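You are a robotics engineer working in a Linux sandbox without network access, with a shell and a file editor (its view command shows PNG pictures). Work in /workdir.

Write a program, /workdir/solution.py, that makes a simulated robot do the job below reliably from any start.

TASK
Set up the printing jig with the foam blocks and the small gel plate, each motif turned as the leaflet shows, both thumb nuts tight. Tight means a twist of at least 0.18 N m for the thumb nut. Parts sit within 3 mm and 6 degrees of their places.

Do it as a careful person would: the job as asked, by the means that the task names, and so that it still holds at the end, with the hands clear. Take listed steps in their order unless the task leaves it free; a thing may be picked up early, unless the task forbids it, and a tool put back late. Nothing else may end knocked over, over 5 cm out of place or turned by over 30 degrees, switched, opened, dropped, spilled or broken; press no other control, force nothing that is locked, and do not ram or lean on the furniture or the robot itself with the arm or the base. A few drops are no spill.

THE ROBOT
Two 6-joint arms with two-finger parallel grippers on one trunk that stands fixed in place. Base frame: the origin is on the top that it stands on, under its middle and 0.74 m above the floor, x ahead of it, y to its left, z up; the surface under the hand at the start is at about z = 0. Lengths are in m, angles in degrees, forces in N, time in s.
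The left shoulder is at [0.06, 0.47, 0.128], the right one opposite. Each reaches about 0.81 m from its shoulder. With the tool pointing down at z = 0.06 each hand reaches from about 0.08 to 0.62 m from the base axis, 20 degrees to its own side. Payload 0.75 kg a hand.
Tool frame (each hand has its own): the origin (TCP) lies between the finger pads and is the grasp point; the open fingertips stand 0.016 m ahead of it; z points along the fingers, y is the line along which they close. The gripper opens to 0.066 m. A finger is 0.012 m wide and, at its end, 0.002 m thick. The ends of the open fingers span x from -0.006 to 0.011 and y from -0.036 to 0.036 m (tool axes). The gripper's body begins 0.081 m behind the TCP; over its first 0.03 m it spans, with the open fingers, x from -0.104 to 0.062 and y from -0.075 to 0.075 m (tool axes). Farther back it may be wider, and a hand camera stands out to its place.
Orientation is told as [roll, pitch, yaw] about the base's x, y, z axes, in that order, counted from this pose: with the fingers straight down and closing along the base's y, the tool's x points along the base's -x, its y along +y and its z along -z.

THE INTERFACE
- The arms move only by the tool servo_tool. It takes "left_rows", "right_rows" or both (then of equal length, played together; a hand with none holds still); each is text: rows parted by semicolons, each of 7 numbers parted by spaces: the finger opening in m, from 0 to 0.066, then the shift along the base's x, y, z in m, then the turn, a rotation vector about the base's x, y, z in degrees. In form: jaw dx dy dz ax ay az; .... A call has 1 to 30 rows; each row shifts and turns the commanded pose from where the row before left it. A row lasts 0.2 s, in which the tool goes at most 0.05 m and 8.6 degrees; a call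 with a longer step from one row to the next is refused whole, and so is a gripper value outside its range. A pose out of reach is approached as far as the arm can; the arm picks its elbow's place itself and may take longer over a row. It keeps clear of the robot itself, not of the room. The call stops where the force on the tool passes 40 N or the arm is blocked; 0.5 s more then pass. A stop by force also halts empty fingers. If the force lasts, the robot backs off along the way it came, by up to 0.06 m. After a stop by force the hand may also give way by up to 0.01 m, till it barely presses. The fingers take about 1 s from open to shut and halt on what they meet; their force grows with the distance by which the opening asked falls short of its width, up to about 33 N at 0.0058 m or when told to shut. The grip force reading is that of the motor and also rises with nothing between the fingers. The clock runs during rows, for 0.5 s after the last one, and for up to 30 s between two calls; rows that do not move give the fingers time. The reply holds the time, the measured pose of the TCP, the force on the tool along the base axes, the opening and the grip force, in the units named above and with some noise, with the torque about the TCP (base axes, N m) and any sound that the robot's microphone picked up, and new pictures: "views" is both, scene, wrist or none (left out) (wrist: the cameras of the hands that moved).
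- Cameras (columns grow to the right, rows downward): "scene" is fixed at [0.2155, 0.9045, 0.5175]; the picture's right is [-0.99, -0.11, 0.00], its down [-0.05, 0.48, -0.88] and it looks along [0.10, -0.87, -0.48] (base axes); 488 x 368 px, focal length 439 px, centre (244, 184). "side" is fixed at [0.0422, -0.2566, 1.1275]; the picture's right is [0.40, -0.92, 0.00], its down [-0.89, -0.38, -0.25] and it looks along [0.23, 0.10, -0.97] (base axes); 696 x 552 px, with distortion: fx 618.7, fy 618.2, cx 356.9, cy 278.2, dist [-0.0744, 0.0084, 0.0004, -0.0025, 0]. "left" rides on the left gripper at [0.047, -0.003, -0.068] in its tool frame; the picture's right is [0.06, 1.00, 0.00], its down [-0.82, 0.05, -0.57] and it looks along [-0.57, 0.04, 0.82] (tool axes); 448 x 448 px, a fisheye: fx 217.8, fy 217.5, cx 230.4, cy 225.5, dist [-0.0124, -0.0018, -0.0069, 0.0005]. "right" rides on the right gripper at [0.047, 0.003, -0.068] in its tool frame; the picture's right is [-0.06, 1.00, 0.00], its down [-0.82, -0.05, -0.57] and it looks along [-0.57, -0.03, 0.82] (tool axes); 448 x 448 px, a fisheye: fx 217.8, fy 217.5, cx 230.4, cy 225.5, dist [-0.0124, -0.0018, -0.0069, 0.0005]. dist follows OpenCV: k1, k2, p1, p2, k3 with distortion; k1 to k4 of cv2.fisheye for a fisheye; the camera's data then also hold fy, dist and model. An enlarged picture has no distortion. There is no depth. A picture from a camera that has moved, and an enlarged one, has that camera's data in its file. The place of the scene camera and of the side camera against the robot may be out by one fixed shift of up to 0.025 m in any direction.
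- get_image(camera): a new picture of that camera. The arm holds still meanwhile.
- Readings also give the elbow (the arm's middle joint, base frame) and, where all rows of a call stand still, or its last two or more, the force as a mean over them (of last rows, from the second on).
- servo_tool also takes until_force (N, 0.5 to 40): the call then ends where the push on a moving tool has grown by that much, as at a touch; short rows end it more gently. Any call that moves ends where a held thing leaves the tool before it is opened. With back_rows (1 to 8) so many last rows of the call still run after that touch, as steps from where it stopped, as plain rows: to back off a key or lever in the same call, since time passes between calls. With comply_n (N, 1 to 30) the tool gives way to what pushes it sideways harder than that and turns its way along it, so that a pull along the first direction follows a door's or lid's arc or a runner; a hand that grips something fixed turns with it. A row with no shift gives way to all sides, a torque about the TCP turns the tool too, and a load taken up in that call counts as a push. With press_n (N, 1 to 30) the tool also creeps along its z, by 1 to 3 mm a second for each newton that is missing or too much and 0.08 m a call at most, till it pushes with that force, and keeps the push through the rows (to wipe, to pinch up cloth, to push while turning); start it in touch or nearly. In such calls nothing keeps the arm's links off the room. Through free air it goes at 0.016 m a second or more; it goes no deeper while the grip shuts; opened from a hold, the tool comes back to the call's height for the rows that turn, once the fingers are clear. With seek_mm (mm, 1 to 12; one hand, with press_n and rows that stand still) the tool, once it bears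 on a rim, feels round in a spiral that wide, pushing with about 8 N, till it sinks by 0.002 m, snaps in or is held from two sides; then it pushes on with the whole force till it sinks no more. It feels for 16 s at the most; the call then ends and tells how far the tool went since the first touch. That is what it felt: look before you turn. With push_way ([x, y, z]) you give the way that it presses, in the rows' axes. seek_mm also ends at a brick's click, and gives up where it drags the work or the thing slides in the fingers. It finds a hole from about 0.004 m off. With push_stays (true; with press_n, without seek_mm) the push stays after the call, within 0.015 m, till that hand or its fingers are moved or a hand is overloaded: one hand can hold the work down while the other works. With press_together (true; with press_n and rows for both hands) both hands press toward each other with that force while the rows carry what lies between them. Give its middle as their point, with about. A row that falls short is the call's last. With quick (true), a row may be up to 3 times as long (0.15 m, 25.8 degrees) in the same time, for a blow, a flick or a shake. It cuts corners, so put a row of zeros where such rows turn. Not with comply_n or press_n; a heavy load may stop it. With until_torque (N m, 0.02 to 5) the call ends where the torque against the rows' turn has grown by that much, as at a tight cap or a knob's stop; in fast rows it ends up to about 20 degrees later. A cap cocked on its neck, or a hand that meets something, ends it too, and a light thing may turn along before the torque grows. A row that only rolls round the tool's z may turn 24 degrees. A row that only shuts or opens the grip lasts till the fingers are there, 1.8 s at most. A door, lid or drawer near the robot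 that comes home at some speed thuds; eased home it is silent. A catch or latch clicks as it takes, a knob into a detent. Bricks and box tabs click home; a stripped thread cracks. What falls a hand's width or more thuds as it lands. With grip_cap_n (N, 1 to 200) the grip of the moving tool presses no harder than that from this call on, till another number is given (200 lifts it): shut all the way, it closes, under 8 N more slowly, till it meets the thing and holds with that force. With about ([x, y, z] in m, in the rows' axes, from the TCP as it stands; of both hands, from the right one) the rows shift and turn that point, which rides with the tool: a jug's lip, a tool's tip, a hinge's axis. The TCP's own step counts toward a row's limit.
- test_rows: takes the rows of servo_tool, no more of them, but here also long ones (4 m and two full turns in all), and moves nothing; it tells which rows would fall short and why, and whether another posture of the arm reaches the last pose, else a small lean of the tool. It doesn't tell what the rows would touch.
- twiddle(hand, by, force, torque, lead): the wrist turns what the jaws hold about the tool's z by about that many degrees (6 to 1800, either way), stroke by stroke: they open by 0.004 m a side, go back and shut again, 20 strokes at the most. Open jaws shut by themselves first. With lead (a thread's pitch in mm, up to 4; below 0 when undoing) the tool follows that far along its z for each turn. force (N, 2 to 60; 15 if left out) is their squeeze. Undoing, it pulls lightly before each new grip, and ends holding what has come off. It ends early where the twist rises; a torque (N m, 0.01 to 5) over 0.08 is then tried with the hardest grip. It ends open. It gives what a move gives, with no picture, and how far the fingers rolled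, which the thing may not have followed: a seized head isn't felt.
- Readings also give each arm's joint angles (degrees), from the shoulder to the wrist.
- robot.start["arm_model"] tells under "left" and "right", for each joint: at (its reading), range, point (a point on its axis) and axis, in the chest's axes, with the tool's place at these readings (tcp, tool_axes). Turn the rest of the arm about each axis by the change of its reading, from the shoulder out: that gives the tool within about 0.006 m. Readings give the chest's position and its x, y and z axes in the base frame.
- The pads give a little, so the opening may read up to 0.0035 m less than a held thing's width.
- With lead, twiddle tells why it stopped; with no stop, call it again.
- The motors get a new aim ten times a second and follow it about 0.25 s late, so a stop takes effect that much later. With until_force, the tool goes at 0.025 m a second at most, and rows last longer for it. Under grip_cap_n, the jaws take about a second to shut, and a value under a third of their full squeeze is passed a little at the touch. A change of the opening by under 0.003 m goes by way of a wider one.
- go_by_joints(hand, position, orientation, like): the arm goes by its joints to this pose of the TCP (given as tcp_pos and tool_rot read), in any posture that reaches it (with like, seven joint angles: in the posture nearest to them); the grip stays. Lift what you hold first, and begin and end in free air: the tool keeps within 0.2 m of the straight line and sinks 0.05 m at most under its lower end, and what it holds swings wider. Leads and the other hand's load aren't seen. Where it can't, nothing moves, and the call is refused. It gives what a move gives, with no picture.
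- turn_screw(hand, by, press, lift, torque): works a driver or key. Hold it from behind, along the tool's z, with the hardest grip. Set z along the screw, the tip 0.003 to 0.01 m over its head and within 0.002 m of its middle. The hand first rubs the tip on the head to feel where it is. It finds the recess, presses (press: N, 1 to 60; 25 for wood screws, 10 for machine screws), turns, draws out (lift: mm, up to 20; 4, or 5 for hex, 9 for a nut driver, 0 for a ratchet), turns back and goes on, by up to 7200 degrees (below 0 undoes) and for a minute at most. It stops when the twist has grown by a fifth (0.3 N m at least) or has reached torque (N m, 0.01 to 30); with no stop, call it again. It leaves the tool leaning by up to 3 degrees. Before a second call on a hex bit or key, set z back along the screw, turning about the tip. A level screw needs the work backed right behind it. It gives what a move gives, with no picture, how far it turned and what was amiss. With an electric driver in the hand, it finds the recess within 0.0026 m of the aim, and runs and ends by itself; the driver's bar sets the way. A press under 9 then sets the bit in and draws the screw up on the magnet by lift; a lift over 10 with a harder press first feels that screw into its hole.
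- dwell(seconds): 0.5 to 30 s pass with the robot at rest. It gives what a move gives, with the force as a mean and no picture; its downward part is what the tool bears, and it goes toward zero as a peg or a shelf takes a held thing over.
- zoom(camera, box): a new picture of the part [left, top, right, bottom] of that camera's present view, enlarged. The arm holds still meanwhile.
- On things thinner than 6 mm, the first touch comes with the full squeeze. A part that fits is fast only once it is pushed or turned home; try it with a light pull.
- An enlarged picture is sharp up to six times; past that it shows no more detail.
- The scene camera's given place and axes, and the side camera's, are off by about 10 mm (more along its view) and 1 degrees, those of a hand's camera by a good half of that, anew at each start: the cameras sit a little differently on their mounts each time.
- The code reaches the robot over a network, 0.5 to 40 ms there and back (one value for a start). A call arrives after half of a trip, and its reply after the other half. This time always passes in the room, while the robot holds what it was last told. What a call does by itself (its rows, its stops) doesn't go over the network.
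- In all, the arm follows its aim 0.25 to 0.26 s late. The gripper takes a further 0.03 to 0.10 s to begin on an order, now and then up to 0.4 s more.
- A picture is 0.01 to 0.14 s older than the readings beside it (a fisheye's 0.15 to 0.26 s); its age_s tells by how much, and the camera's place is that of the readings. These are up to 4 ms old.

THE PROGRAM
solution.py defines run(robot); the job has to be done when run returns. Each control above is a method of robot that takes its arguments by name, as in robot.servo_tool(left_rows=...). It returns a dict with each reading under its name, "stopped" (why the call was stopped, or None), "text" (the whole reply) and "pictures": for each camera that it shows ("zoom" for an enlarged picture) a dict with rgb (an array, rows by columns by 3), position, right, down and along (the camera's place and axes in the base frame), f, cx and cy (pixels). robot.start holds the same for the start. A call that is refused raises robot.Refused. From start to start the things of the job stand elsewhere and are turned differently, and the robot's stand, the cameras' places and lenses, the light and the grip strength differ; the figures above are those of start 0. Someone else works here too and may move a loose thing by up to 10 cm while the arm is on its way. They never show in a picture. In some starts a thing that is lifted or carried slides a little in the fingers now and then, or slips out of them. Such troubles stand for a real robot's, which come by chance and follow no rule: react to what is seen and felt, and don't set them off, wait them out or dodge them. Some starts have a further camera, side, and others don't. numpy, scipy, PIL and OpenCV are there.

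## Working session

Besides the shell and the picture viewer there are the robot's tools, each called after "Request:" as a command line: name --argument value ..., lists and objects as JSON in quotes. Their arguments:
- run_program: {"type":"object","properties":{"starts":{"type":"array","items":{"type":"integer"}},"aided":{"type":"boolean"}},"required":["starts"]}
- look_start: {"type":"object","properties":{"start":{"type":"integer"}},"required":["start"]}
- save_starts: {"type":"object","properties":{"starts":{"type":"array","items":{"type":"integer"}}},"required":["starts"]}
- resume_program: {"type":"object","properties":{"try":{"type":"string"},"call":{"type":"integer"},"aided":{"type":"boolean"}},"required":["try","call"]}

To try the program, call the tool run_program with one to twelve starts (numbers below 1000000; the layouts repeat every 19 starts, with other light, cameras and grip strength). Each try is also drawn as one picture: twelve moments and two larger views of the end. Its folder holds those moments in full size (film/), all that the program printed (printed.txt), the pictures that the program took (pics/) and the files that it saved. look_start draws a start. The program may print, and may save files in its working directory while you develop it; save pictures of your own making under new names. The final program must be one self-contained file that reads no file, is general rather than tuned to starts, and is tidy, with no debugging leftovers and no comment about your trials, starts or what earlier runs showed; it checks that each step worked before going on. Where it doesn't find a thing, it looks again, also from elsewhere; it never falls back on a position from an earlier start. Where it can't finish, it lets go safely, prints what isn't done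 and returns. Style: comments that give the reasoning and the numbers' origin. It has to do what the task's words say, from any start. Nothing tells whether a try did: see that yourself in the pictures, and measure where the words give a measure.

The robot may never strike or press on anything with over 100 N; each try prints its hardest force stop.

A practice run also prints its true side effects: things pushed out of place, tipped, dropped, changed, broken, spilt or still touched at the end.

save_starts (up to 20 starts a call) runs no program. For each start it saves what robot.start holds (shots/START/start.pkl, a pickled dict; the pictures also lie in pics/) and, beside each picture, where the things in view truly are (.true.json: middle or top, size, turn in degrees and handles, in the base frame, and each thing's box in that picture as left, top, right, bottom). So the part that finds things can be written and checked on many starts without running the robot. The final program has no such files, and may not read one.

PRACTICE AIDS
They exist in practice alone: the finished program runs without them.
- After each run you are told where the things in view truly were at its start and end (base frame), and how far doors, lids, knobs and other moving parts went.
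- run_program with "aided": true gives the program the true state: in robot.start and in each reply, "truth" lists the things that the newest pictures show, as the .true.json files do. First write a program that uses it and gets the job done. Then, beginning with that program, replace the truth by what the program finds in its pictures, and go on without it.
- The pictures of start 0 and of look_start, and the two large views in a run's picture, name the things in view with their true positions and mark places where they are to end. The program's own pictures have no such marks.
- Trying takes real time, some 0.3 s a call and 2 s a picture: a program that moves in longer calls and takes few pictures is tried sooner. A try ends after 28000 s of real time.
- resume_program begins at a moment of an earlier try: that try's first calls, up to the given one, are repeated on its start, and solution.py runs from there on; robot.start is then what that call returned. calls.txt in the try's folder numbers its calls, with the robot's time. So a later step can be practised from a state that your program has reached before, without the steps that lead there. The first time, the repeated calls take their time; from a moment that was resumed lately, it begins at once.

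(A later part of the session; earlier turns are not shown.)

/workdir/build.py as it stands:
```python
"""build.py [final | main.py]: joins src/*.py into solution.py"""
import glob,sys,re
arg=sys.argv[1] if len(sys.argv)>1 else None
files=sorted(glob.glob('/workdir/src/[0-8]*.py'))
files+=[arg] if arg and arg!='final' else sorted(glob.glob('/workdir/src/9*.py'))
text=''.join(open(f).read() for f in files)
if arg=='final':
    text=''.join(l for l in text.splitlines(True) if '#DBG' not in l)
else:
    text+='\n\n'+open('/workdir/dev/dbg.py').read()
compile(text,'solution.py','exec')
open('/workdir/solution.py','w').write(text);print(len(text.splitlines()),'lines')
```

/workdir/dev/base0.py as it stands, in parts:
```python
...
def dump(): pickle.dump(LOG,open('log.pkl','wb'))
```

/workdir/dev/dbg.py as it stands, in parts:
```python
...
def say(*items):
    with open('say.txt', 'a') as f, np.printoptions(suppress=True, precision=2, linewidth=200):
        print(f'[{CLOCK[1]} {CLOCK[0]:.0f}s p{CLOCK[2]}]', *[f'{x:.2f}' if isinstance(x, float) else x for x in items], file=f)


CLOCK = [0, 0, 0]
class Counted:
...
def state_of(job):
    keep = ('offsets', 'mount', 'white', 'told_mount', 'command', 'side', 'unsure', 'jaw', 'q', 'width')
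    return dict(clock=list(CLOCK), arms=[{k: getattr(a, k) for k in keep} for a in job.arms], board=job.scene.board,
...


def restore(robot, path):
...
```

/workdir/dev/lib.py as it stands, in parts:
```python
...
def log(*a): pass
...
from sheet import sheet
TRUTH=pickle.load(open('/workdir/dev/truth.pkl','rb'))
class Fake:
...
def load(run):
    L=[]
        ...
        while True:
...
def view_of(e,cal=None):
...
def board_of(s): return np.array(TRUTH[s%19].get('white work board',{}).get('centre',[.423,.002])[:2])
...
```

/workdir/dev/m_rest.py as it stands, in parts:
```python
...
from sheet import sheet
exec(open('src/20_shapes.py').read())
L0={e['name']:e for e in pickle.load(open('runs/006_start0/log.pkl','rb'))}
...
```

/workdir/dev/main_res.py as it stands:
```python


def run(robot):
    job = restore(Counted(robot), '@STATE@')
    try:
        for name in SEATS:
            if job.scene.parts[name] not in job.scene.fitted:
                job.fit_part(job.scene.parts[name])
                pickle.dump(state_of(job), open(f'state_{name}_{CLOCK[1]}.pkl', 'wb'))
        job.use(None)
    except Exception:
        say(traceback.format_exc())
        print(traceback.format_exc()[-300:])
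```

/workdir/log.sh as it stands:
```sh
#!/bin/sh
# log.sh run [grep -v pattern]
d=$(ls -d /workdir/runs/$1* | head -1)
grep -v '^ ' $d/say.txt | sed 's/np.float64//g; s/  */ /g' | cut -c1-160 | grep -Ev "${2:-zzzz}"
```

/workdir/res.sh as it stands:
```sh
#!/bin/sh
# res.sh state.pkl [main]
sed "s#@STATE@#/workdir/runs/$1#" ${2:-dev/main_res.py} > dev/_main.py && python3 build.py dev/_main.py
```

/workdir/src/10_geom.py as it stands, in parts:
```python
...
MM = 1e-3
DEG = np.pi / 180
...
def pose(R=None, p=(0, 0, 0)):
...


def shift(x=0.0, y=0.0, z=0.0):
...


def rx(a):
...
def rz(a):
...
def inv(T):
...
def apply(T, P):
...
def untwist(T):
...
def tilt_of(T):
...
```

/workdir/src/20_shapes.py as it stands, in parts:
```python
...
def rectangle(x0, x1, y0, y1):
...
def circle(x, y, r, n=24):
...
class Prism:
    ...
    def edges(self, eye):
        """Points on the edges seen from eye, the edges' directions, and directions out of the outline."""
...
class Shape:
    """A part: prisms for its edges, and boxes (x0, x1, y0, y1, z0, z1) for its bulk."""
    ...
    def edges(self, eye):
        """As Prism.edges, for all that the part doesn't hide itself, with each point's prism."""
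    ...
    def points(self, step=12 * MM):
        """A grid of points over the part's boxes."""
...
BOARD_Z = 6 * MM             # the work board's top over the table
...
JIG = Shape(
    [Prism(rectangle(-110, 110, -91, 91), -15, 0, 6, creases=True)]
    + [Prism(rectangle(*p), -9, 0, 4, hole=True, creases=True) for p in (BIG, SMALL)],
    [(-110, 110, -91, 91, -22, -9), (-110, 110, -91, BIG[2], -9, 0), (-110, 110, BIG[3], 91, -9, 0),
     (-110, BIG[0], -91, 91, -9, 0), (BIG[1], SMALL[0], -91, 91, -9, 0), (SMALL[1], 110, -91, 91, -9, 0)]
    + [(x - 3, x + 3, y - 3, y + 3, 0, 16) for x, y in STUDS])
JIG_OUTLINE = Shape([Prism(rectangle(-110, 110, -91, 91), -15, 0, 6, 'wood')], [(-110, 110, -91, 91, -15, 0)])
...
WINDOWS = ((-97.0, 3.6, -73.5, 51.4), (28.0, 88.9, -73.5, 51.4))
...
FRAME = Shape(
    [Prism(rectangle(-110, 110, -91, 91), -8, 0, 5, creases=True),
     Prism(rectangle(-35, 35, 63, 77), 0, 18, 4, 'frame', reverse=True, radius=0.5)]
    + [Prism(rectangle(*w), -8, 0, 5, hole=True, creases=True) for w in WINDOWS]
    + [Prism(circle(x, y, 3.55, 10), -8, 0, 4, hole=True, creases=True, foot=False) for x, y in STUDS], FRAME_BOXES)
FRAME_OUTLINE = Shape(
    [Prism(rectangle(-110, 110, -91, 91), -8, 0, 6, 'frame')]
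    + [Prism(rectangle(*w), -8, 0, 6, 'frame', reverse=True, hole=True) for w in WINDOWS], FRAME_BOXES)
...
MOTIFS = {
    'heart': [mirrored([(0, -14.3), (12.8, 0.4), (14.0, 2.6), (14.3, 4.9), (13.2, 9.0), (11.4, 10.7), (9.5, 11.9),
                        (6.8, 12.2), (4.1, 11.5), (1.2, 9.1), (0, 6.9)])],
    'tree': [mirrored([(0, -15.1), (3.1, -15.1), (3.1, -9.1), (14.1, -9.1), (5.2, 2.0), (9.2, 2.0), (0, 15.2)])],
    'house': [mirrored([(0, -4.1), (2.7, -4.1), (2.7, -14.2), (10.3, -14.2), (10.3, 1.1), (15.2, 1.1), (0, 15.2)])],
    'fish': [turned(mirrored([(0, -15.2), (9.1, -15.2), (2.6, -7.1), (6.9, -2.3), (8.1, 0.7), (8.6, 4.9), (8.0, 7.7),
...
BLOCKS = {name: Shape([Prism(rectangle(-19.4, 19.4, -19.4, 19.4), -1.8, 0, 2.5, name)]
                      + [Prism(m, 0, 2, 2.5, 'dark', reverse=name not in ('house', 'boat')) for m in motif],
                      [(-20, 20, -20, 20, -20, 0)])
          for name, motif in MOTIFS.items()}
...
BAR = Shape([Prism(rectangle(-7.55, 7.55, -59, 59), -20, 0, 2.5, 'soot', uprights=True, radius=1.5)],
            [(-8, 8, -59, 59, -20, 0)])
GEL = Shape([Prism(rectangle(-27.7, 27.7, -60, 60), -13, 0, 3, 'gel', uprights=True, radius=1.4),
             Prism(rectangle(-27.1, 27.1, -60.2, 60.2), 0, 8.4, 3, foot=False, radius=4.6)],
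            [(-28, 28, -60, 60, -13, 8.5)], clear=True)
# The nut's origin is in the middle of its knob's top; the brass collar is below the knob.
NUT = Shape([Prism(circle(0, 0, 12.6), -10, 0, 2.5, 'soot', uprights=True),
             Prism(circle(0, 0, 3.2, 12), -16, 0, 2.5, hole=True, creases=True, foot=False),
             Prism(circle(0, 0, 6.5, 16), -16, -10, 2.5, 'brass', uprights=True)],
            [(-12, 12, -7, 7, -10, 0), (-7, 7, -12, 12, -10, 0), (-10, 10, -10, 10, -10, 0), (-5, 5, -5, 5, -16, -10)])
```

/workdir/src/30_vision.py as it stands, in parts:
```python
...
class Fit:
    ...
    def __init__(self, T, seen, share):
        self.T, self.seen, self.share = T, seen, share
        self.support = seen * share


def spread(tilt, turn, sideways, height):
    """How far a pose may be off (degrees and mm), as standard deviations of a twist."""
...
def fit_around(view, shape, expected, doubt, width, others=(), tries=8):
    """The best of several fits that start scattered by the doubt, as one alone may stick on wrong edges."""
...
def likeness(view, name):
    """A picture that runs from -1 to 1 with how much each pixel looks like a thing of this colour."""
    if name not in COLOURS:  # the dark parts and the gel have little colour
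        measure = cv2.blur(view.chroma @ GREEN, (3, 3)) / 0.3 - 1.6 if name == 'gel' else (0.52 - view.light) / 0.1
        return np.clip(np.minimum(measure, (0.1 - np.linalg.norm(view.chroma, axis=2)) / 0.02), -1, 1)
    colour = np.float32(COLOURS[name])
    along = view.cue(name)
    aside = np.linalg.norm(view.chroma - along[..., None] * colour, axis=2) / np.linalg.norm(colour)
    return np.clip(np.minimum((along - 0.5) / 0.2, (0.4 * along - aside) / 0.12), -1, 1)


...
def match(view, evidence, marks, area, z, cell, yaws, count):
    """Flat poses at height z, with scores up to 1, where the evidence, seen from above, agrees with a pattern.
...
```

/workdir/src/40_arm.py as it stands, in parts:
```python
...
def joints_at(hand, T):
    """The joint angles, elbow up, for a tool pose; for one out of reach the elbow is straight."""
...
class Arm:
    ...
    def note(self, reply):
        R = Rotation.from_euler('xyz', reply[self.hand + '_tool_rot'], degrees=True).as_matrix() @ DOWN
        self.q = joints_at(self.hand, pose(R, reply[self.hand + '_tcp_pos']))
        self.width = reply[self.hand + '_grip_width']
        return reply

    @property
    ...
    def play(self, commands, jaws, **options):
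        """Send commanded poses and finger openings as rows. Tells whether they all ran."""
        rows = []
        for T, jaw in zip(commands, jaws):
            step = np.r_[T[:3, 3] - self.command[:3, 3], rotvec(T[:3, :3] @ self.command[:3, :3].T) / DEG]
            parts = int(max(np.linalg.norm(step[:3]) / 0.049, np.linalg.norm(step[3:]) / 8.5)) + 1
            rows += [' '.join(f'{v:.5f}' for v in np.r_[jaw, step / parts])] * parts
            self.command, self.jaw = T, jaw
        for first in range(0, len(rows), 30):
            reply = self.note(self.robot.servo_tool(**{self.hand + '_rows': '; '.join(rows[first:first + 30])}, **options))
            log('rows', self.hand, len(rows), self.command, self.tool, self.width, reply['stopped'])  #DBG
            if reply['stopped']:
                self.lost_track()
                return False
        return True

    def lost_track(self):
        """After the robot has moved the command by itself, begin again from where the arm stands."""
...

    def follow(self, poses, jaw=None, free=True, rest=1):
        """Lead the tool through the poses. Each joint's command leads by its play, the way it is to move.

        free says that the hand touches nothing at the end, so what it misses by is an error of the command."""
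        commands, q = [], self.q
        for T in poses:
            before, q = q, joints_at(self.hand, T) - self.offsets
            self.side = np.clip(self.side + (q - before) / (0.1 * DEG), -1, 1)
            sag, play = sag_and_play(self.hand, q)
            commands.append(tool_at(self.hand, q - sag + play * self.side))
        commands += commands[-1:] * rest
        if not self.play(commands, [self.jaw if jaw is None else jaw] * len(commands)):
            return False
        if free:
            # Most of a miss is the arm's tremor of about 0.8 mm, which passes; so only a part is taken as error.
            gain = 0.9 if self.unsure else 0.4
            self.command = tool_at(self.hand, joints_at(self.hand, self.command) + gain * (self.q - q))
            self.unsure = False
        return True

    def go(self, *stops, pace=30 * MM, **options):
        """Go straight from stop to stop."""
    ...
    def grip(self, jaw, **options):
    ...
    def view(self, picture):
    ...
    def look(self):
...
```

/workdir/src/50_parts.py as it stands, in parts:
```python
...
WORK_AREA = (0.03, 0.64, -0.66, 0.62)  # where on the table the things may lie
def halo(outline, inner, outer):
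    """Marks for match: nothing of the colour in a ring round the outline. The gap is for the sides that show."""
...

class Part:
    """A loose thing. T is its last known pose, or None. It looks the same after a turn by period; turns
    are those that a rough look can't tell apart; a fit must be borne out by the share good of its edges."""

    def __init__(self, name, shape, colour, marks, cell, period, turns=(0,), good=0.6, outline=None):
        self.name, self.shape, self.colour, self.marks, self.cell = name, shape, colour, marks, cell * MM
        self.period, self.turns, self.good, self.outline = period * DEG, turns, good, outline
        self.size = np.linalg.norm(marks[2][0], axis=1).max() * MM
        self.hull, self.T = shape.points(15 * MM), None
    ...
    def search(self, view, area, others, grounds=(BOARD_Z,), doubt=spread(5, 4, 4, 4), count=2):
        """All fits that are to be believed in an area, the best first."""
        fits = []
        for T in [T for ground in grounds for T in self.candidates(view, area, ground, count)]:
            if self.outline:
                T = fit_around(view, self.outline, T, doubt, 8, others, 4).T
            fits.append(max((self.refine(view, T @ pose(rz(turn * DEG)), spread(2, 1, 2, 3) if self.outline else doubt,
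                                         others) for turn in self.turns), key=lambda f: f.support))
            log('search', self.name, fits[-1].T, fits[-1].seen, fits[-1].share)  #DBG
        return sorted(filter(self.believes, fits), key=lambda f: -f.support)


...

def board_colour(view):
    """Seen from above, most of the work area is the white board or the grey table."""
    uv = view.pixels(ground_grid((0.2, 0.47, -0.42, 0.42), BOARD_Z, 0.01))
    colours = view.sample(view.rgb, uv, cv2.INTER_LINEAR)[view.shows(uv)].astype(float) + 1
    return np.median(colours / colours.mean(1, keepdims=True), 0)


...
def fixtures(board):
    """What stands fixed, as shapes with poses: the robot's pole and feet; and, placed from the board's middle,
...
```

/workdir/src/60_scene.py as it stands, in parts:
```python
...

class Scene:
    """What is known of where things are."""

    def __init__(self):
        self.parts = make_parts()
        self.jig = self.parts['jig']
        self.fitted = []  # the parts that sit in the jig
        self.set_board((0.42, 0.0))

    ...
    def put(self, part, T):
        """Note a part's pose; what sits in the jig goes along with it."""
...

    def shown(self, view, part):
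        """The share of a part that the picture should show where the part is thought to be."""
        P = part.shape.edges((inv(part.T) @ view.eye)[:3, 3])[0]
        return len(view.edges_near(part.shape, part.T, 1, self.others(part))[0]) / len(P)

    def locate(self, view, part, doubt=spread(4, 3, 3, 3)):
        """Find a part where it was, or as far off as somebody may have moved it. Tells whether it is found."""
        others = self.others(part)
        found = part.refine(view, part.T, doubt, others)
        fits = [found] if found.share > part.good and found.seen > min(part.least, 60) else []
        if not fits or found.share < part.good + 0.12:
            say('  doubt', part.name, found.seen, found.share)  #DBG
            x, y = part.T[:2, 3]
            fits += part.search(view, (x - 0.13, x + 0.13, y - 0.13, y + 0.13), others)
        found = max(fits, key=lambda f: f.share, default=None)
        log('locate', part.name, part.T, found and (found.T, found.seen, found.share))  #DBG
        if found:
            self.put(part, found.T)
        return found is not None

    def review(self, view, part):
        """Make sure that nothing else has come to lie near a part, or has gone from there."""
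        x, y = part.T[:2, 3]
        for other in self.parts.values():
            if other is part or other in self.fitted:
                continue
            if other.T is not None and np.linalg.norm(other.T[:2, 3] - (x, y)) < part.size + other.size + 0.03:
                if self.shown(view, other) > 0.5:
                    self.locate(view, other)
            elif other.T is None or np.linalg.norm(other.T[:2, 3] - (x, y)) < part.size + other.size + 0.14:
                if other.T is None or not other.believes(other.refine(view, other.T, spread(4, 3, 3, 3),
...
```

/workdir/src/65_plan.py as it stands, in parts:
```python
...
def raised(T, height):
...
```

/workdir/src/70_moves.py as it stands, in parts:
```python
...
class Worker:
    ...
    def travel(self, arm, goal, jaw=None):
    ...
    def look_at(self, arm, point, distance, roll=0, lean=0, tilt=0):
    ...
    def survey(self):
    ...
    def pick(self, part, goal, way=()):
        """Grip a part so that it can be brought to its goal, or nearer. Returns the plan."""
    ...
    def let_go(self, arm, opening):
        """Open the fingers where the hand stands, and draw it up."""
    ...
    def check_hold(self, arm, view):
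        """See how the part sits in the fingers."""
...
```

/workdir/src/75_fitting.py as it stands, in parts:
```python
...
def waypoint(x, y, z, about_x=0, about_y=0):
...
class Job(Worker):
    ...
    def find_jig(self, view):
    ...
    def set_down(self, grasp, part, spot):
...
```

View /workdir/dev/s.png

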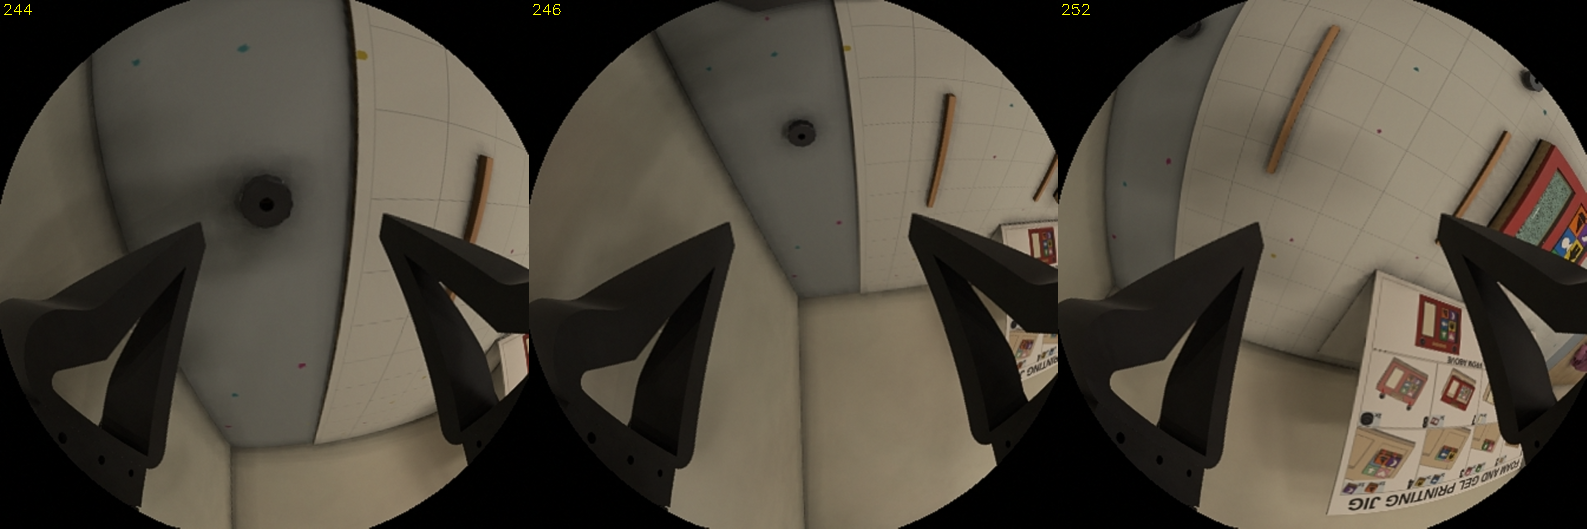

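```bash
cd /workdir && python3 - <<'E'
import pickle
T=pickle.load(open('/workdir/dev/truth.pkl','rb'))
for s in (0,16): print(T[s]['nuts'])
p='src/30_vision.py';s=open(p).read()
s=s.replace('''        self.support = seen * share
''','''        self.merit = seen * (share - 0.4)  # edges that aren't there count against a fit
''').replace("key=lambda f: f.support)","key=lambda f: f.merit)")
s=s.replace("if name == 'gel' else (0.52 - view.light) / 0.1","if name == 'gel' else -np.log(view.light / 0.42 + 0.01) / 0.5")
open(p,'w').write(s)
p='src/50_parts.py';s=open(p).read()
a=s.index("class Part:");b=s.index("def board_colour")
s=s[:a]+'''def resting(shape, R):
    """The pose of a shape that lies turned by R on the plane z = 0, its middle over the origin."""
    P = shape.points(4 * MM) @ R.T
    return pose(R, -np.r_[(P.min(0) + P.max(0))[:2] / 2, P[:, 2].min()])


class Part:
    """A loose thing. T is its last known pose, or None. It looks the same after a turn by period; postures
    are the ways to lie that a rough look can't tell apart; a fit must be borne out by the share good of its edges."""

    def __init__(self, name, shape, colour, marks, cell, period, postures=(np.eye(3),), good=0.6, outline=None):
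        self.name, self.shape, self.colour, self.marks, self.cell = name, shape, colour, marks, cell * MM
        self.period, self.good, self.outline = period * DEG, good, outline
        self.postures = [shift(z=shape.low[2]) @ resting(shape, R) for R in postures]
        self.size = np.linalg.norm(marks[2][0], axis=1).max() * MM
        self.hull, self.T = shape.points(15 * MM), None
        self.least = 0.4 * len(shape.edges(np.array([0.05, 0.05, 0.2]))[0])

    def candidates(self, view, area, ground, count):
        """Flat poses on that ground where the picture has a patch of this part's colour and form."""
        steps = max(1, round(self.period * self.size / (2 * self.cell)))
        found = match(view, likeness(view, self.colour), self.marks, area, ground - self.shape.low[2], self.cell,
                      np.arange(steps) * self.period / steps, count)
        return [T for score, T in found if score > 0.25]

    def refine(self, view, T, doubt, others, tries=3):
        width = np.clip(doubt[3] * view.focal[0] / np.linalg.norm(T[:3, 3] - view.eye[:3, 3]), 1.5, 9)
        return fit_around(view, self.shape, T, doubt, width, others, tries)

    def search(self, view, area, others, grounds=(BOARD_Z,), doubt=spread(5, 4, 4, 4), count=2):
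        """All fits that are to be believed in an area, the best first."""
        fits = []
        for T in [T for ground in grounds for T in self.candidates(view, area, ground, count)]:
            if any(shape is self.shape and np.linalg.norm((T - place)[:2, 3]) < 22 * MM for shape, place in others):
                continue  # that is its twin
            if self.outline:
                T = fit_around(view, self.outline, T, doubt, 8, others, 4).T
            fits.append(max((self.refine(view, T @ posture, spread(2, 1, 2, 3) if self.outline else doubt, others,
                                         3 if len(self.postures) < 5 or posture[2, 2] > 0.9 else 1)
                             for posture in self.postures), key=lambda f: f.merit))
            log('search', self.name, fits[-1].T, fits[-1].seen, fits[-1].share)  #DBG
        return sorted((f for f in fits if f.share > self.good and f.seen > self.least), key=lambda f: -f.merit)


def make_parts():
    plate = halo(rectangle(-110, 110, -91, 91), 6, 25)
    windows = [(rectangle(*(np.array(w) + (5, -5, 5, -5))), -1) for w in WINDOWS]
    quarters = [rz(turn * DEG) for turn in (0, 90, 180, 270)]
    # A nut stands on its collar or its top, or lies on its rim, or leans on rim and collar.
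    tumbles = [np.eye(3), rx(np.pi)] + [rz(turn * DEG) @ rx(tilt * DEG) for tilt in (90, 45) for turn in range(0, 360, 30)]
    parts = [Part('jig', JIG, 'wood', plate, 6, 180, quarters[::2], 0.62, JIG_OUTLINE),
             Part('frame', FRAME, 'frame', plate + windows, 5, 360, good=0.55, outline=FRAME_OUTLINE),
             Part('bar', BAR, 'dark', halo(rectangle(-8, 8, -59, 59), 12, 24), 2.5, 180),
             Part('gel', GEL, 'gel', halo(rectangle(-28, 28, -60, 60), 9, 22), 3, 180, good=0.5)]
    parts += [Part(name, BLOCKS[name], name, halo(rectangle(-20, 20, -20, 20), 2, 9) + [(m, -1) for m in MOTIFS[name]],
                   1.5, 360, quarters) for name in BLOCKS]
    parts += [Part(name, NUT, 'dark', halo(circle(0, 0, 11), 9, 17), 2, 0, tumbles) for name in NUTS]
    return {part.name: part for part in parts}


'''+s[b:]
open(p,'w').write(s)
p='src/20_shapes.py';s=open(p).read()
s=s.replace("NUT = Shape(","NUTS = ('nut', 'other nut')\nNUT = Shape(")
open(p,'w').write(s)
p='src/60_scene.py';s=open(p).read()
a=s.index("    def shown(");
s=s[:a]+'''    def locate(self, view, part, doubt=spread(4, 3, 3, 3)):
        """Find a part where it was, or as far off as somebody may have moved it. Tells whether it is found."""
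        others = self.others(part)
        found = part.refine(view, part.T, doubt, others)
        fits = [found] if found.share > part.good and found.seen > min(part.least, 60) else []
        if not fits or found.share < part.good + 0.08 or part.name in NUTS:
            say('  doubt', part.name, found.seen, found.share)  #DBG
            fits += part.search(view, around(part.T, 0.13), others)
        found = max(fits, key=lambda f: f.merit, default=None)
        log('locate', part.name, part.T, found and (found.T, found.seen, found.share))  #DBG
        if found:
            self.put(part, found.T)
        return found is not None

    def review(self, view, part):
        """See what lies close to a part now; it may have been moved there from up to 0.1 m away."""
        for other in self.parts.values():
            near = part.size + other.size + 0.02
            if other not in [part, self.jig] + self.fitted and (
                    other.T is None or np.linalg.norm((other.T - part.T)[:2, 3]) < near + 0.11):
                for found in other.search(view, around(part.T, near), self.others(other), count=1):
                    if found.share > other.good + 0.1:
                        say('review found', other.name, found.T[:3, 3] / MM, found.share, other.T is not None and other.T[:3, 3] / MM)  #DBG
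                        other.T = found.T
'''
s=s.replace('''class Scene:''','''def around(T, reach):
    return T[0, 3] - reach, T[0, 3] + reach, T[1, 3] - reach, T[1, 3] + reach


class Scene:''')
open(p,'w').write(s)
E
cat > dev/main_meas.py <<'E'


def run(robot):
    job = Job(Counted(robot))
    try:
        job.survey()
        pickle.dump(state_of(job), open(f'state_survey_{CLOCK[1]}.pkl', 'wb'))
        for name in NUTS:
            T = job.scene.parts[name].T
            say(name, tilt_of(T) / DEG)
            arm = job.arms[int(T[1, 3] < 0)]
            for roll, lean, tilt, d in ((0, 0, 0, .05), (90, 0, 0, .05), (170, 0, 10, .06), (-90, 0, 20, .06)):
                try:
                    job.look_at(arm, T[:3, 3], d, roll, lean, tilt)
                except Setback as e:
                    say(e)
    except Exception:
        say(traceback.format_exc())
E
python3 build.py dev/main_meas.py
cat > dev/t8.py <<'E'
exec(open('/workdir/dev/lib.py').read())
P=make_parts()
for run in sys.argv[1:]:
  s=int(run.split('start')[1])%19
  L=[e for e in load(run) if e[0]=='picture'];cal={e[3]:(e[7],e[8]) for e in L}
  N=np.array([n['centre'] for n in TRUTH[s]['nuts']])
  for e in L:
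    v=view_of(e,cal[e[3]]);t=time.time()
    P['nut'].good=0.4
    F=P['nut'].search(v,WORK_AREA,fixtures(board_of(s)),count=4)
    print(v.call,'%.1fs'%(time.time()-t),*['%s d%.0f n%d s%.2f t%.0f |'%('OK' if np.linalg.norm(N[:,:2]-f.T[:2,3],axis=1).min()<.015 else 'FALSE(%.0f,%.0f)'%tuple(f.T[:2,3]/MM),np.linalg.norm(f.T[:3,3]-v.eye[:3,3])/MM,f.seen,f.share,tilt_of(f.T)/DEG) for f in F]) if F else 0
E
python3 dev/t8.py 020_start1 017_start1
```

```text
[{'name': 'thumb nut', 'centre': [0.501, -0.53, 0.012], 'size': [0.026, 0.024, 0.016], 'yaw': 6.0, 'tilt': 90, 'foot_top_z': [-0.005, 0.03], 'box': [-3, 224, 5, 235]}, {'name': 'thumb nut', 'centre': [0.505, -0.304, 0.014], 'size': [0.026, 0.024, 0.016], 'yaw': 75.0, 'tilt': 0, 'foot_top_z': [0.006, 0.022], 'box': [44, 227, 55, 239]}]
[{'name': 'thumb nut', 'centre': [0.479, -0.528, 0.012], 'size': [0.026, 0.024, 0.016], 'yaw': 1.0, 'tilt': 90, 'foot_top_z': [-0.004, 0.028], 'box': [-9, 218, -2, 227]}, {'name': 'thumb nut', 'centre': [0.405, -0.556, 0.008], 'size': [0.026, 0.024, 0.016], 'yaw': -99.0, 'tilt': 0, 'foot_top_z': [0.0, 0.016]}]
1489 lines
244 1.2s OK d123 n44 s0.79 t2 |
246 1.0s OK d235 n44 s0.81 t2 |
248 0.8s OK d248 n44 s0.85 t1 |
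250 0.9s FALSE(488,-225) d337 n53 s0.44 t88 |
252 0.8s FALSE(234,-108) d338 n64 s0.63 t43 | FALSE(297,-109) d327 n64 s0.61 t43 | FALSE(273,-109) d330 n64 s0.59 t44 | FALSE(492,-221) d312 n44 s0.53 t90 |
191 0.9s FALSE(165,477) d176 n50 s0.43 t50 |
195 1.0s FALSE(292,617) d224 n52 s0.44 t90 | FALSE(267,623) d222 n53 s0.43 t4 |
198 0.9s FALSE(156,447) d187 n29 s0.45 t46 |
201 0.8s FALSE(165,475) d177 n49 s0.42 t49 |
205 1.0s OK d260 n49 s0.68 t47 | FALSE(287,-349) d188 n56 s0.55 t85 | FALSE(324,-379) d199 n55 s0.47 t84 | FALSE(357,-370) d208 n41 s0.48 t46 |
207 0.8s FALSE(368,-371) d220 n56 s0.45 t52 |
212 1.0s OK d120 n44 s0.77 t2 | FALSE(224,-108) d156 n57 s0.50 t49 |
214 1.1s OK d120 n44 s0.84 t0 | FALSE(223,-57) d177 n59 s0.50 t52 |
217 0.6s OK d127 n49 s0.78 t5 | FALSE(236,-113) d118 n55 s0.50 t46 |
```

Request:
run_program --starts '[0]'

```text
start 0: the program ran to its end; ended at 182 s after 62 calls; force stops 0; side effects: none; picture: runs/021_start0/film.png
truly, at the start (base frame, m): printing jig middle [0.3, -0.103, 0.025], turned -177.0 degrees; pink heart block middle [0.427, 0.321, 0.017], turned -86.0 degrees; green tree block middle [0.175, 0.126, 0.013], turned -61.0 degrees; yellow house block middle [0.466, 0.013, 0.017], turned -150.0 degrees; blue fish block middle [0.51, 0.285, 0.017], turned 111.0 degrees; purple moon block middle [0.24, 0.208, 0.017], turned -34.0 degrees; orange boat block middle [0.4, 0.162, 0.017], turned -149.0 degrees; black lock bar middle [0.279, 0.354, 0.016], turned 100.0 degrees; small gel plate middle [0.358, 0.436, 0.015], turned -78.0 degrees; red paper frame middle [0.28, -0.363, 0.025], turned -175.0 degrees; thumb nut middle [0.501, -0.53, 0.012], turned 6.0 degrees; thumb nut middle [0.505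, -0.304, 0.014], turned 75.0 degrees; white work board middle [0.473, -0.048, 0.007], turned -90.0 degrees; leaflet middle [0.622, -0.048, 0.139], turned -90.0 degrees
truly, at the end (base frame, m): printing jig middle [0.3, -0.103, 0.025], turned -177.0 degrees; pink heart block middle [0.427, 0.321, 0.017], turned -86.0 degrees; green tree block middle [0.175, 0.126, 0.013], turned -61.0 degrees; yellow house block middle [0.466, 0.013, 0.017], turned -150.0 degrees; blue fish block middle [0.51, 0.285, 0.017], turned 111.0 degrees; purple moon block middle [0.24, 0.208, 0.017], turned -34.0 degrees; orange boat block middle [0.4, 0.162, 0.017], turned -149.0 degrees; black lock bar middle [0.279, 0.354, 0.016], turned 100.0 degrees; small gel plate middle [0.358, 0.436, 0.015], turned -78.0 degrees; red paper frame middle [0.28, -0.363, 0.025], turned -175.0 degrees; thumb nut middle [0.501, -0.53, 0.012], turned 6.0 degrees; thumb nut middle [0.505, -0.304, 0.014], turned 75.0 degrees; folded teal t-shirt middle [0.292, 0.686, 0.03], turned -89.0 degrees; folded teal t-shirt middle [0.298, 0.691, 0.01], turned -91.0 degrees; pink t-shirt middle [0.509, 0.702, 0.033]
```

```bash
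cd /workdir && ./log.sh 021; python3 dev/t8.py 021_start0 | tail -22
```

```text
[17 49s p7] calibrated left [0.58 0.78 1.05 0.76 0.59 0.83 1.03] [-0. -0. 0.16 -1.07 1.93 0.74] [ 289.7 -104.33 27.99] -177.49
[42 106s p18] calibrated right [0.61 0.73 1.01 0.73 0.63 0.9 1.04 0.69 1.49 0.87 1.02 0.97 0.69 1.2 ] [ 0.73 0.16 -0.45 -1.65 1.61 -0.01] [ 293.89 -102.51 27.98
[51 123s p22] board [472. -48.]
[51 123s p22] spot frame 4 (array([ 276.06, -361.46, 22.29]), (-175.18177244360515), (0.8403994333458571))
[51 123s p22] spot heart 3 (array([419.86, 321.57, 25.23]), (-85.87858290986291), (0.8631283710964134))
[51 123s p22] spot tree 3 (array([169.15, 125.94, 24.67]), (-62.131350864308835), (0.8443906641125591))
[51 123s p22] spot house 6 (array([459.35, 13.52, 25.77]), (-149.84372501064448), (0.8508605508467689))
[51 123s p22] spot fish 3 (array([502.83, 285.25, 25.09]), (110.70192707461584), (0.8607248193055274))
[51 123s p22] spot moon 4 (array([235.53, 208.73, 25.92]), (-34.36810287589849), (0.8659987150957025))
[51 123s p22] spot boat 8 (array([393.93, 162.38, 27.54]), (-148.61922292861783), (0.8442784203627666))
[51 123s p22] spot gel 2 (array([351.08, 435.7 , 14.16]), (101.4809621621573), (0.8078877076107285))
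[51 123s p22] spot bar 2 (array([273.52, 354.39, 24.93]), (99.74431069123227), (0.867073488454997))
[51 123s p22] spot nut 13 (array([ 499.66, -303.11, 21.87]), (0.010166471036484966), (0.8568766631564607))
[51 123s p22] spot other nut 8 (array([ 496.45, -535.6 , 15.13]), (2.5388607730624875), (0.7802407278389247))
[51 123s p22] nut 0.88
[55 161s p24] the right camera cannot get over [ 0.5 -0.3 0.02]
[58 170s p25] other nut 87.02
[60 177s p26] the right camera cannot get over [ 0.5 -0.54 0.02]
[60 177s p26] the right camera cannot get over [ 0.5 -0.54 0.02]
14 0.7s FALSE(229,327) d488 n54 s0.57 t2 | FALSE(215,-51) d253 n55 s0.40 t88 |
17 0.6s FALSE(176,-308) d326 n57 s0.56 t87 | FALSE(462,16) d356 n54 s0.49 t46 |
19 0.8s FALSE(409,135) d282 n58 s0.63 t89 | FALSE(532,-136) d417 n27 s0.64 t45 | FALSE(189,-244) d493 n44 s0.49 t44 | FALSE(456,12) d316 n53 s0.47 t90 |
21 0.8s FALSE(383,9) d453 n48 s0.55 t90 | FALSE(321,369) d299 n52 s0.50 t47 | FALSE(347,7) d458 n49 s0.49 t90 | FALSE(297,365) d306 n52 s0.40 t47 |
23 0.9s FALSE(238,593) d360 n44 s0.55 t44 | FALSE(322,597) d380 n64 s0.50 t50 | FALSE(255,590) d361 n44 s0.53 t45 | FALSE(314,367) d309 n45 s0.46 t46 |
25 0.7s FALSE(179,109) d288 n58 s0.47 t91 | FALSE(190,-8) d311 n48 s0.46 t46 | FALSE(119,-366) d560 n32 s0.41 t45 |
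28 0.7s OK d404 n50 s0.80 t1 | FALSE(496,260) d542 n54 s0.53 t46 | FALSE(468,8) d385 n48 s0.51 t1 |
30 0.8s OK d363 n50 s0.80 t2 | FALSE(168,-407) d407 n27 s0.65 t91 | FALSE(274,-392) d376 n58 s0.48 t86 |
32 0.7s FALSE(187,-305) d345 n54 s0.55 t49 | FALSE(159,-410) d429 n21 s0.56 t45 | FALSE(464,18) d342 n54 s0.44 t46 |
35 1.0s FALSE(364,-306) d313 n58 s0.54 t41 | FALSE(182,82) d288 n44 s0.53 t47 |
37 0.8s FALSE(202,97) d324 n56 s0.54 t95 | FALSE(466,18) d344 n64 s0.46 t46 | FALSE(217,-50) d258 n55 s0.43 t89 |
39 0.8s FALSE(200,93) d372 n50 s0.63 t90 | FALSE(293,-196) d262 n53 s0.42 t97 |
42 0.8s FALSE(334,-193) d220 n58 s0.60 t94 | FALSE(357,-193) d221 n58 s0.55 t93 | FALSE(36,-54) d400 n26 s0.54 t90 |
44 0.8s OK d323 n44 s0.86 t1 | FALSE(251,201) d503 n56 s0.70 t45 | FALSE(196,93) d446 n50 s0.65 t91 |
46 0.8s OK d336 n45 s0.84 t1 | OK d321 n49 s0.78 t87 | FALSE(543,-263) d372 n35 s0.58 t92 |
48 0.7s OK d418 n48 s0.72 t88 | FALSE(206,-207) d378 n52 s0.57 t91 |
51 0.6s OK d450 n51 s0.81 t1 | FALSE(182,-308) d298 n56 s0.44 t85 |
53 0.8s OK d135 n44 s0.83 t1 | FALSE(539,-260) d163 n26 s0.41 t46 |
55 0.6s OK d134 n44 s0.84 t1 | FALSE(380,-282) d169 n56 s0.49 t49 |
58 0.6s OK d145 n44 s0.85 t2 | FALSE(540,-267) d178 n45 s0.48 t93 |
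60 1.2s OK d136 n52 s0.78 t88 |
62 1.1s OK d145 n55 s0.77 t90 |
```

```bash
cd /workdir && python3 - <<'E'
import pickle
S=pickle.load(open('runs/019_start1/state_frame_242.pkl','rb'));S0=pickle.load(open('runs/016_start1/state_bar_186.pkl','rb'))
for n in ('nut','other nut'): S['parts'][n]=S0['parts'][n]
pickle.dump(S,open('runs/019_start1/state_frame_242.pkl','wb'))
E
sed -i 's/2, 0, tumbles) for name/2, 0, tumbles, 0.65) for name/' src/50_parts.py; ./res.sh 019_start1/state_frame_242.pkl dev/main_nut.py
```

```text
1505 lines
```

Request:
resume_program --try "019_start1" --call 242

```text
start 1: the program ran to its end; ended at 605 s after 20 calls; force stops 0; side effects: pj nut0 is still touched; picture: runs/022_start1/film.png
truly, at the start (base frame, m): printing jig middle [0.314, 0.002, 0.025], turned -90.0 degrees; pink heart block middle [0.232, 0.377, 0.017], turned 7.0 degrees; green tree block middle [0.436, 0.361, 0.017], turned -131.0 degrees; yellow house block middle [0.397, 0.277, 0.017], turned -166.0 degrees; blue fish block middle [0.161, 0.12, 0.017], turned -59.0 degrees; purple moon block middle [0.391, 0.198, 0.017], turned -91.0 degrees; orange boat block middle [0.304, 0.16, 0.017], turned 177.0 degrees; black lock bar middle [0.157, 0.273, 0.016], turned 50.0 degrees; small gel plate middle [0.266, 0.508, 0.015], turned -161.0 degrees; red paper frame middle [0.289, -0.318, 0.025], turned 171.0 degrees; thumb nut middle [0.173, -0.162, 0.014], turned 127.0 degrees; thumb nut middle [0.285, -0.506, 0.008], turned 9.0 degrees; white work board middle [0.423, 0.002, 0.007], turned -90.0 degrees; leaflet middle [0.572, 0.002, 0.139], turned -90.0 degrees
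truly, at the end (base frame, m): printing jig middle [0.315, 0.002, 0.025], turned -90.0 degrees; pink heart block middle [0.344, 0.06, 0.029], turned -90.0 degrees; green tree block middle [0.344, 0.02, 0.029], turned -90.0 degrees; yellow house block middle [0.304, 0.059, 0.029], turned -90.0 degrees; blue fish block middle [0.305, 0.02, 0.029], turned -90.0 degrees; purple moon block middle [0.264, 0.059, 0.029], turned -90.0 degrees; orange boat block middle [0.265, 0.02, 0.029], turned -90.0 degrees; black lock bar middle [0.302, 0.088, 0.028], turned -90.0 degrees; small gel plate middle [0.305, -0.057, 0.029], turned -90.0 degrees; red paper frame middle [0.316, 0.003, 0.041], turned -90.0 degrees; thumb nut middle [0.388, -0.078, 0.05], turned -101.0 degrees; thumb nut middle [0.285, -0.506, 0.008], turned 9.0 degrees; white work board middle [0.423, 0.002, 0.007], turned -90.0 degrees; leaflet middle [0.572, 0.002, 0.139], turned -90.0 degrees; folded teal t-shirt middle [0.242, 0.736, 0.03], turned -89.0 degrees; folded teal t-shirt middle [0.248, 0.742, 0.01], turned -91.0 degrees
```

```bash
cd /workdir && cut -c1-700 runs/022_start1/say.txt
```

```text
[242 456s p52] plan nut ('right', 0, 0, 8) 0.00
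[244 462s p53]   doubt nut 44 0.83
[244 462s p53] seen nut [0.7  1.69 0.22] [ 0.35  0.67 -1.33] tilt 1.33 z 21.44 0.04
[248 468s p53] grip [ 0.2  -0.16  0.99] width 24.50
[250 473s p54] hold nut 29 0.71 [0.15 3.48 0.01] [-0.19 -1.57  0.29] tip in part [ -3.3   -0.17 -10.02] w 24.50
[250 473s p54] axis [-0.33  0.14  6.17] [-0.05 -0.01 -1.  ] [ 49.24  32.84  71.33   3.78  73.53 141.58]
[251 475s p54]   at (0, 0, 11) -> [ 1.03  0.25 10.39] [-0.13 -0.19 -0.36]
[252 476s p54]   at (0, 0, 7) -> [0.54 0.47 8.21] [-0.14 -0.29 -0.25]
[253 477s p54]   at (0, 0, 3) -> [-0.39  0.96  7.78] [-0.03 -0.09 -0.24]
[254 478s p54]   at (4, 0, 3) -> [ 0.84 -1.2   6.67] [0.46 0.59 0.15]
[255 480s p54]   at (-4, 0, 3) -> [ 0.3  -1.13  6.04] [-0.43 -0.57 -0.47]
[256 481s p54]   at (0, 4, 3) -> [-0.91 -0.99  5.98] [-0.77 -0.38  0.22]
[257 482s p54]   at (0, -4, 3) -> [-0.96 -1.18  6.09] [ 0.49  0.5  -0.16]
[258 483s p54]   at (0, 0, 3) -> [-0.9  -1.09  5.84] [0.17 0.1  0.  ]
[259 550s p54] twiddle 360 None [-0.29 -0.69  5.03] [ 49.91  36.8   66.43   2.31  78.65 175.35] 66.10 ['stopped', 'text', 'clock', 'chest position', 'chest axes', 'fingers rolled', 'strokes', 'pictures']
[259 550s p54] T ['clock: 549.8', 'fingers rolled: 132.0', 'strokes: 3'] [0.01, 0.11, 0.06]
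[261 605s p55] twiddle 720 the arm has no room for the strokes [-1.35  0.71 -0.91] [ 49.52  38.12  65.28   3.18  79.24 175.32] 24.50 ['stopped', 'text', 'clock', 'chest position', 'chest axes', 'fingers rolled', 'strokes', 'pictures']
[261 605s p55] T ['clock: 605.2', 'fingers rolled: 3.0', 'strokes: 3', 'stopped: the arm has no room for the strokes'] [-0.16, -0.03, -0.04]
```

```bash
cd /workdir && python3 - <<'E'
p='src/40_arm.py';s=open(p).read()
s=s.replace('''        self.width = reply[self.hand + '_grip_width']
        return reply''','''        self.width = reply[self.hand + '_grip_width']
        self.roll_torque = -R[:, 2] @ reply[self.hand + '_moment']  # with which the hand twists what it holds
        return reply''')
s=s.replace("def follow(self, poses, jaw=None, free=True, rest=1):","def follow(self, poses, jaw=None, free=True, rest=1, **options):")
s=s.replace("if not self.play(commands, [self.jaw if jaw is None else jaw] * len(commands)):","if not self.play(commands, [self.jaw if jaw is None else jaw] * len(commands), **options):")
s=s.replace('''            if reply['stopped']:
                self.lost_track()''','''            if reply['stopped']:
                say('STOPPED', reply['stopped'])  #DBG
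                self.lost_track()''')
open(p,'w').write(s)
E
cat > dev/main_nut.py <<'E'


def run(robot):
    job = restore(Counted(robot), '@STATE@')
    try:
        part = job.scene.parts['nut']
        while True:
            grasp, target, final = job.pick(part, job.seat(part), [waypoint(0, 0, 11)])
            if final:
                break
            job.set_down(grasp, part, target)
        arm = grasp.arm
        q5 = joints_at(arm.hand, target @ grasp.G)[5] - arm.offsets[5]
        turn = inv(job.seat(part)) @ target @ pose(rz(q5 + 165 * DEG))
        job.travel(arm, job.seat(part) @ waypoint(0, 0, 17) @ turn @ inv(job.held[1]))
        view = arm.look()
        job.check_hold(arm, view)
        job.find_jig(view)
        seat, in_hand = job.seat(part), inv(job.held[1])
        say('axis', apply(job.held[1], (0, 0, 0)) / MM, job.held[1][:3, 2], arm.q / DEG)

        def tell(*a):
            e = untwist(inv(seat) @ arm.tool @ inv(G))
            say(*a, '->', (inv(seat) @ arm.tool @ inv(G))[:3, 3] / MM, 'q5', arm.q[5] / DEG, 'lag', (joints_at(arm.hand, arm.command)[5] - arm.q[5]) / DEG, 'M %.3f' % arm.roll_torque, 'w', arm.width / MM)
        G = shift(z=(in_hand[2, 3] - grasp.G[2, 3])) @ grasp.G
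        for p in ((0, 0, 11), (0, 0, 7), (0, 0, 2), (3, 0, 2), (-3, 0, 2), (0, 3, 2), (0, -3, 2), (0, 0, 2)):
            arm.go(seat @ waypoint(*p) @ turn @ in_hand, pace=4 * MM, free=False)
            tell(p)
        z = 3.0
        for stroke in range(10):
            angles = np.arange(0, 329, 8.2)
            poses = [seat @ waypoint(0, 0, z - a / 360) @ turn @ pose(rz(-a * DEG)) @ G for a in angles]
            ok = arm.follow(poses, free=False, until_torque=0.12)
            tell('stroke', stroke, ok)
            if not ok:
                break
            if stroke == 0:
                arm.follow([raised(poses[-1], 9 * MM)], free=False, rest=2)
                tell('pull')
            z = 5.0 - stroke * 0.9
            poses = [seat @ waypoint(0, 0, z) @ turn @ pose(rz(-a * DEG)) @ G for a in angles[::-1]]
            arm.follow(poses[:1], free=False, rest=0)
            arm.grip(0.034)
            arm.follow(poses)
            tell('back')
            arm.grip(0, grip_cap_n=18)
            tell('shut')
        arm.look()
        arm.grip(0, grip_cap_n=33)
        for k in range(14):
            arm.play([arm.command @ pose(rz(3 * DEG))] * 3, [0] * 3)
            tell('step', k)
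            if arm.roll_torque > 0.45:
                break
        arm.play([arm.command @ pose(rz(-(joints_at(arm.hand, arm.command)[5] - arm.q[5])))] * 3, [0] * 3)
        tell('relaxed')
        job.let_go(arm, 0.036)
        arm.look()
    except Exception:
        say(traceback.format_exc())
E
./res.sh 019_start1/state_frame_242.pkl dev/main_nut.py
```

```text
1533 lines
```

Request:
resume_program --try "019_start1" --call 242

```text
start 1: the program ran to its end; ended at 544 s after 46 calls; force stops 0; side effects: none; picture: runs/023_start1/film.png
truly, at the start (base frame, m): printing jig middle [0.314, 0.002, 0.025], turned -90.0 degrees; pink heart block middle [0.232, 0.377, 0.017], turned 7.0 degrees; green tree block middle [0.436, 0.361, 0.017], turned -131.0 degrees; yellow house block middle [0.397, 0.277, 0.017], turned -166.0 degrees; blue fish block middle [0.161, 0.12, 0.017], turned -59.0 degrees; purple moon block middle [0.391, 0.198, 0.017], turned -91.0 degrees; orange boat block middle [0.304, 0.16, 0.017], turned 177.0 degrees; black lock bar middle [0.157, 0.273, 0.016], turned 50.0 degrees; small gel plate middle [0.266, 0.508, 0.015], turned -161.0 degrees; red paper frame middle [0.289, -0.318, 0.025], turned 171.0 degrees; thumb nut middle [0.173, -0.162, 0.014], turned 127.0 degrees; thumb nut middle [0.285, -0.506, 0.008], turned 9.0 degrees; white work board middle [0.423, 0.002, 0.007], turned -90.0 degrees; leaflet middle [0.572, 0.002, 0.139], turned -90.0 degrees
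truly, at the end (base frame, m): printing jig middle [0.315, 0.002, 0.025], turned -90.0 degrees; pink heart block middle [0.344, 0.06, 0.029], turned -90.0 degrees; green tree block middle [0.344, 0.02, 0.029], turned -90.0 degrees; yellow house block middle [0.304, 0.06, 0.029], turned -90.0 degrees; blue fish block middle [0.305, 0.02, 0.029], turned -90.0 degrees; purple moon block middle [0.264, 0.06, 0.029], turned -90.0 degrees; orange boat block middle [0.265, 0.02, 0.029], turned -90.0 degrees; black lock bar middle [0.302, 0.088, 0.028], turned -90.0 degrees; small gel plate middle [0.304, -0.057, 0.029], turned -90.0 degrees; red paper frame middle [0.316, 0.003, 0.041], turned -90.0 degrees; thumb nut middle [0.387, -0.078, 0.05], turned -105.0 degrees; thumb nut middle [0.285, -0.506, 0.008], turned 9.0 degrees; white work board middle [0.423, 0.002, 0.007], turned -90.0 degrees; leaflet middle [0.572, 0.002, 0.139], turned -90.0 degrees; folded teal t-shirt middle [0.242, 0.736, 0.03], turned -89.0 degrees; folded teal t-shirt middle [0.248, 0.742, 0.01], turned -91.0 degrees
```

```bash
cd /workdir; ./log.sh 023
```

```text
[242 456s p52] plan nut ('right', 0, 0, 8) 0.00
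[244 462s p53] doubt nut 44 0.83
[244 462s p53] seen nut [1.29 1.92 0.09] [ 0.33 0.53 -1.07] tilt 1.89 z 21.70 0.04
[247 467s p53] grip [ 0.1 0.58 -0.56] width 25.00
[250 479s p54] hold nut 29 0.72 [1.38 3.38 0.01] [0.2 0.12 0.25] tip in part [-3.15 -0.26 -8.26] w 25.00
[250 479s p54] axis [-0.09 0.07 7.92] [-0.05 -0.02 -1. ] [ 49.23 33.07 70.72 3.56 74.09 -165.18]
[251 481s p54] (0, 0, 11) -> [ 0.13 -0.39 9.87] q5 -166.02 lag -0.55 M -0.032 w 25.00
[252 482s p54] (0, 0, 7) -> [-1.14 0.3 8.4 ] q5 -166.35 lag -0.24 M -0.019 w 25.00
[253 483s p54] (0, 0, 2) -> [-2.14 2.31 6.66] q5 -166.56 lag -0.06 M -0.023 w 25.00
[254 484s p54] (3, 0, 2) -> [-0.13 0.8 6.64] q5 -166.62 lag -0.23 M 0.029 w 25.00
[255 485s p54] (-3, 0, 2) -> [-1.15 1.67 6.81] q5 -166.05 lag 0.18 M 0.043 w 25.00
[256 486s p54] (0, 3, 2) -> [-1.27 1.95 6.7 ] q5 -166.41 lag -0.44 M -0.008 w 25.00
[257 488s p54] (0, -3, 2) -> [-0.41 -0.3 6.73] q5 -166.12 lag 0.26 M 0.062 w 25.00
[258 489s p54] (0, 0, 2) -> [-0.65 -0.01 6.48] q5 -166.17 lag -0.45 M -0.024 w 25.00
[260 502s p54] stroke 0 True -> [-0.6 -1.13 7.1 ] q5 162.81 lag 0.25 M 0.011 w 25.00
[261 503s p54] pull -> [-0.97 -0.22 12.01] q5 163.04 lag 0.04 M 0.055 w 24.80
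[265 514s p54] back -> [1.17 0.54 4.99] q5 -165.38 lag -0.15 M -0.085 w 33.60
[266 516s p54] shut -> [-0.06 0.02 5.13] q5 -165.17 lag -0.36 M 0.028 w 24.00
[267 522s p54] STOPPED stopped in row 15 (right hand): the torque grew by the amount asked; the commanded pose is now the measured one
[267 522s p54] stroke 1 False -> [ 2.04 -0.67 5.01] q5 -66.94 lag 0.00 M -0.107 w 24.00
[270 524s p55] step 0 -> [ 2.13 -0.77 5. ] q5 -64.66 lag 0.72 M 0.069 w 23.40
[271 526s p55] step 1 -> [ 2.14 -0.77 5.02] q5 -61.85 lag 0.90 M 0.084 w 23.40
[272 527s p55] step 2 -> [ 2.15 -0.87 5.02] q5 -58.63 lag 0.69 M 0.072 w 23.40
[273 528s p55] step 3 -> [ 2.15 -0.95 5.02] q5 -55.59 lag 0.65 M 0.080 w 23.40
[274 529s p55] step 4 -> [ 2.16 -0.96 5.03] q5 -52.70 lag 0.76 M 0.082 w 23.40
[275 530s p55] step 5 -> [ 2.15 -1.05 4.93] q5 -49.67 lag 0.73 M 0.081 w 23.40
[276 531s p55] step 6 -> [ 2.16 -1.15 4.93] q5 -46.79 lag 0.84 M 0.083 w 23.40
[277 532s p55] step 7 -> [ 2.16 -1.15 4.93] q5 -43.77 lag 0.83 M 0.078 w 23.40
[278 534s p55] step 8 -> [ 2.25 -1.14 4.73] q5 -40.57 lag 0.63 M 0.080 w 23.40
[279 535s p55] step 9 -> [ 2.27 -1.25 4.74] q5 -37.57 lag 0.62 M 0.041 w 23.40
[280 536s p55] step 10 -> [ 2.15 -1.26 4.72] q5 -35.01 lag 1.06 M 0.088 w 23.40
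[281 537s p55] step 11 -> [ 2.16 -1.32 4.74] q5 -31.51 lag 0.56 M 0.077 w 23.40
[282 538s p55] step 12 -> [ 2.16 -1.43 4.63] q5 -28.81 lag 0.86 M 0.107 w 23.40
[283 539s p55] step 13 -> [ 2.05 -1.43 4.63] q5 -25.71 lag 0.77 M 0.138 w 23.40
[284 540s p55] relaxed -> [ 2.15 -1.43 4.63] q5 -26.12 lag 0.41 M -0.061 w 23.40
```

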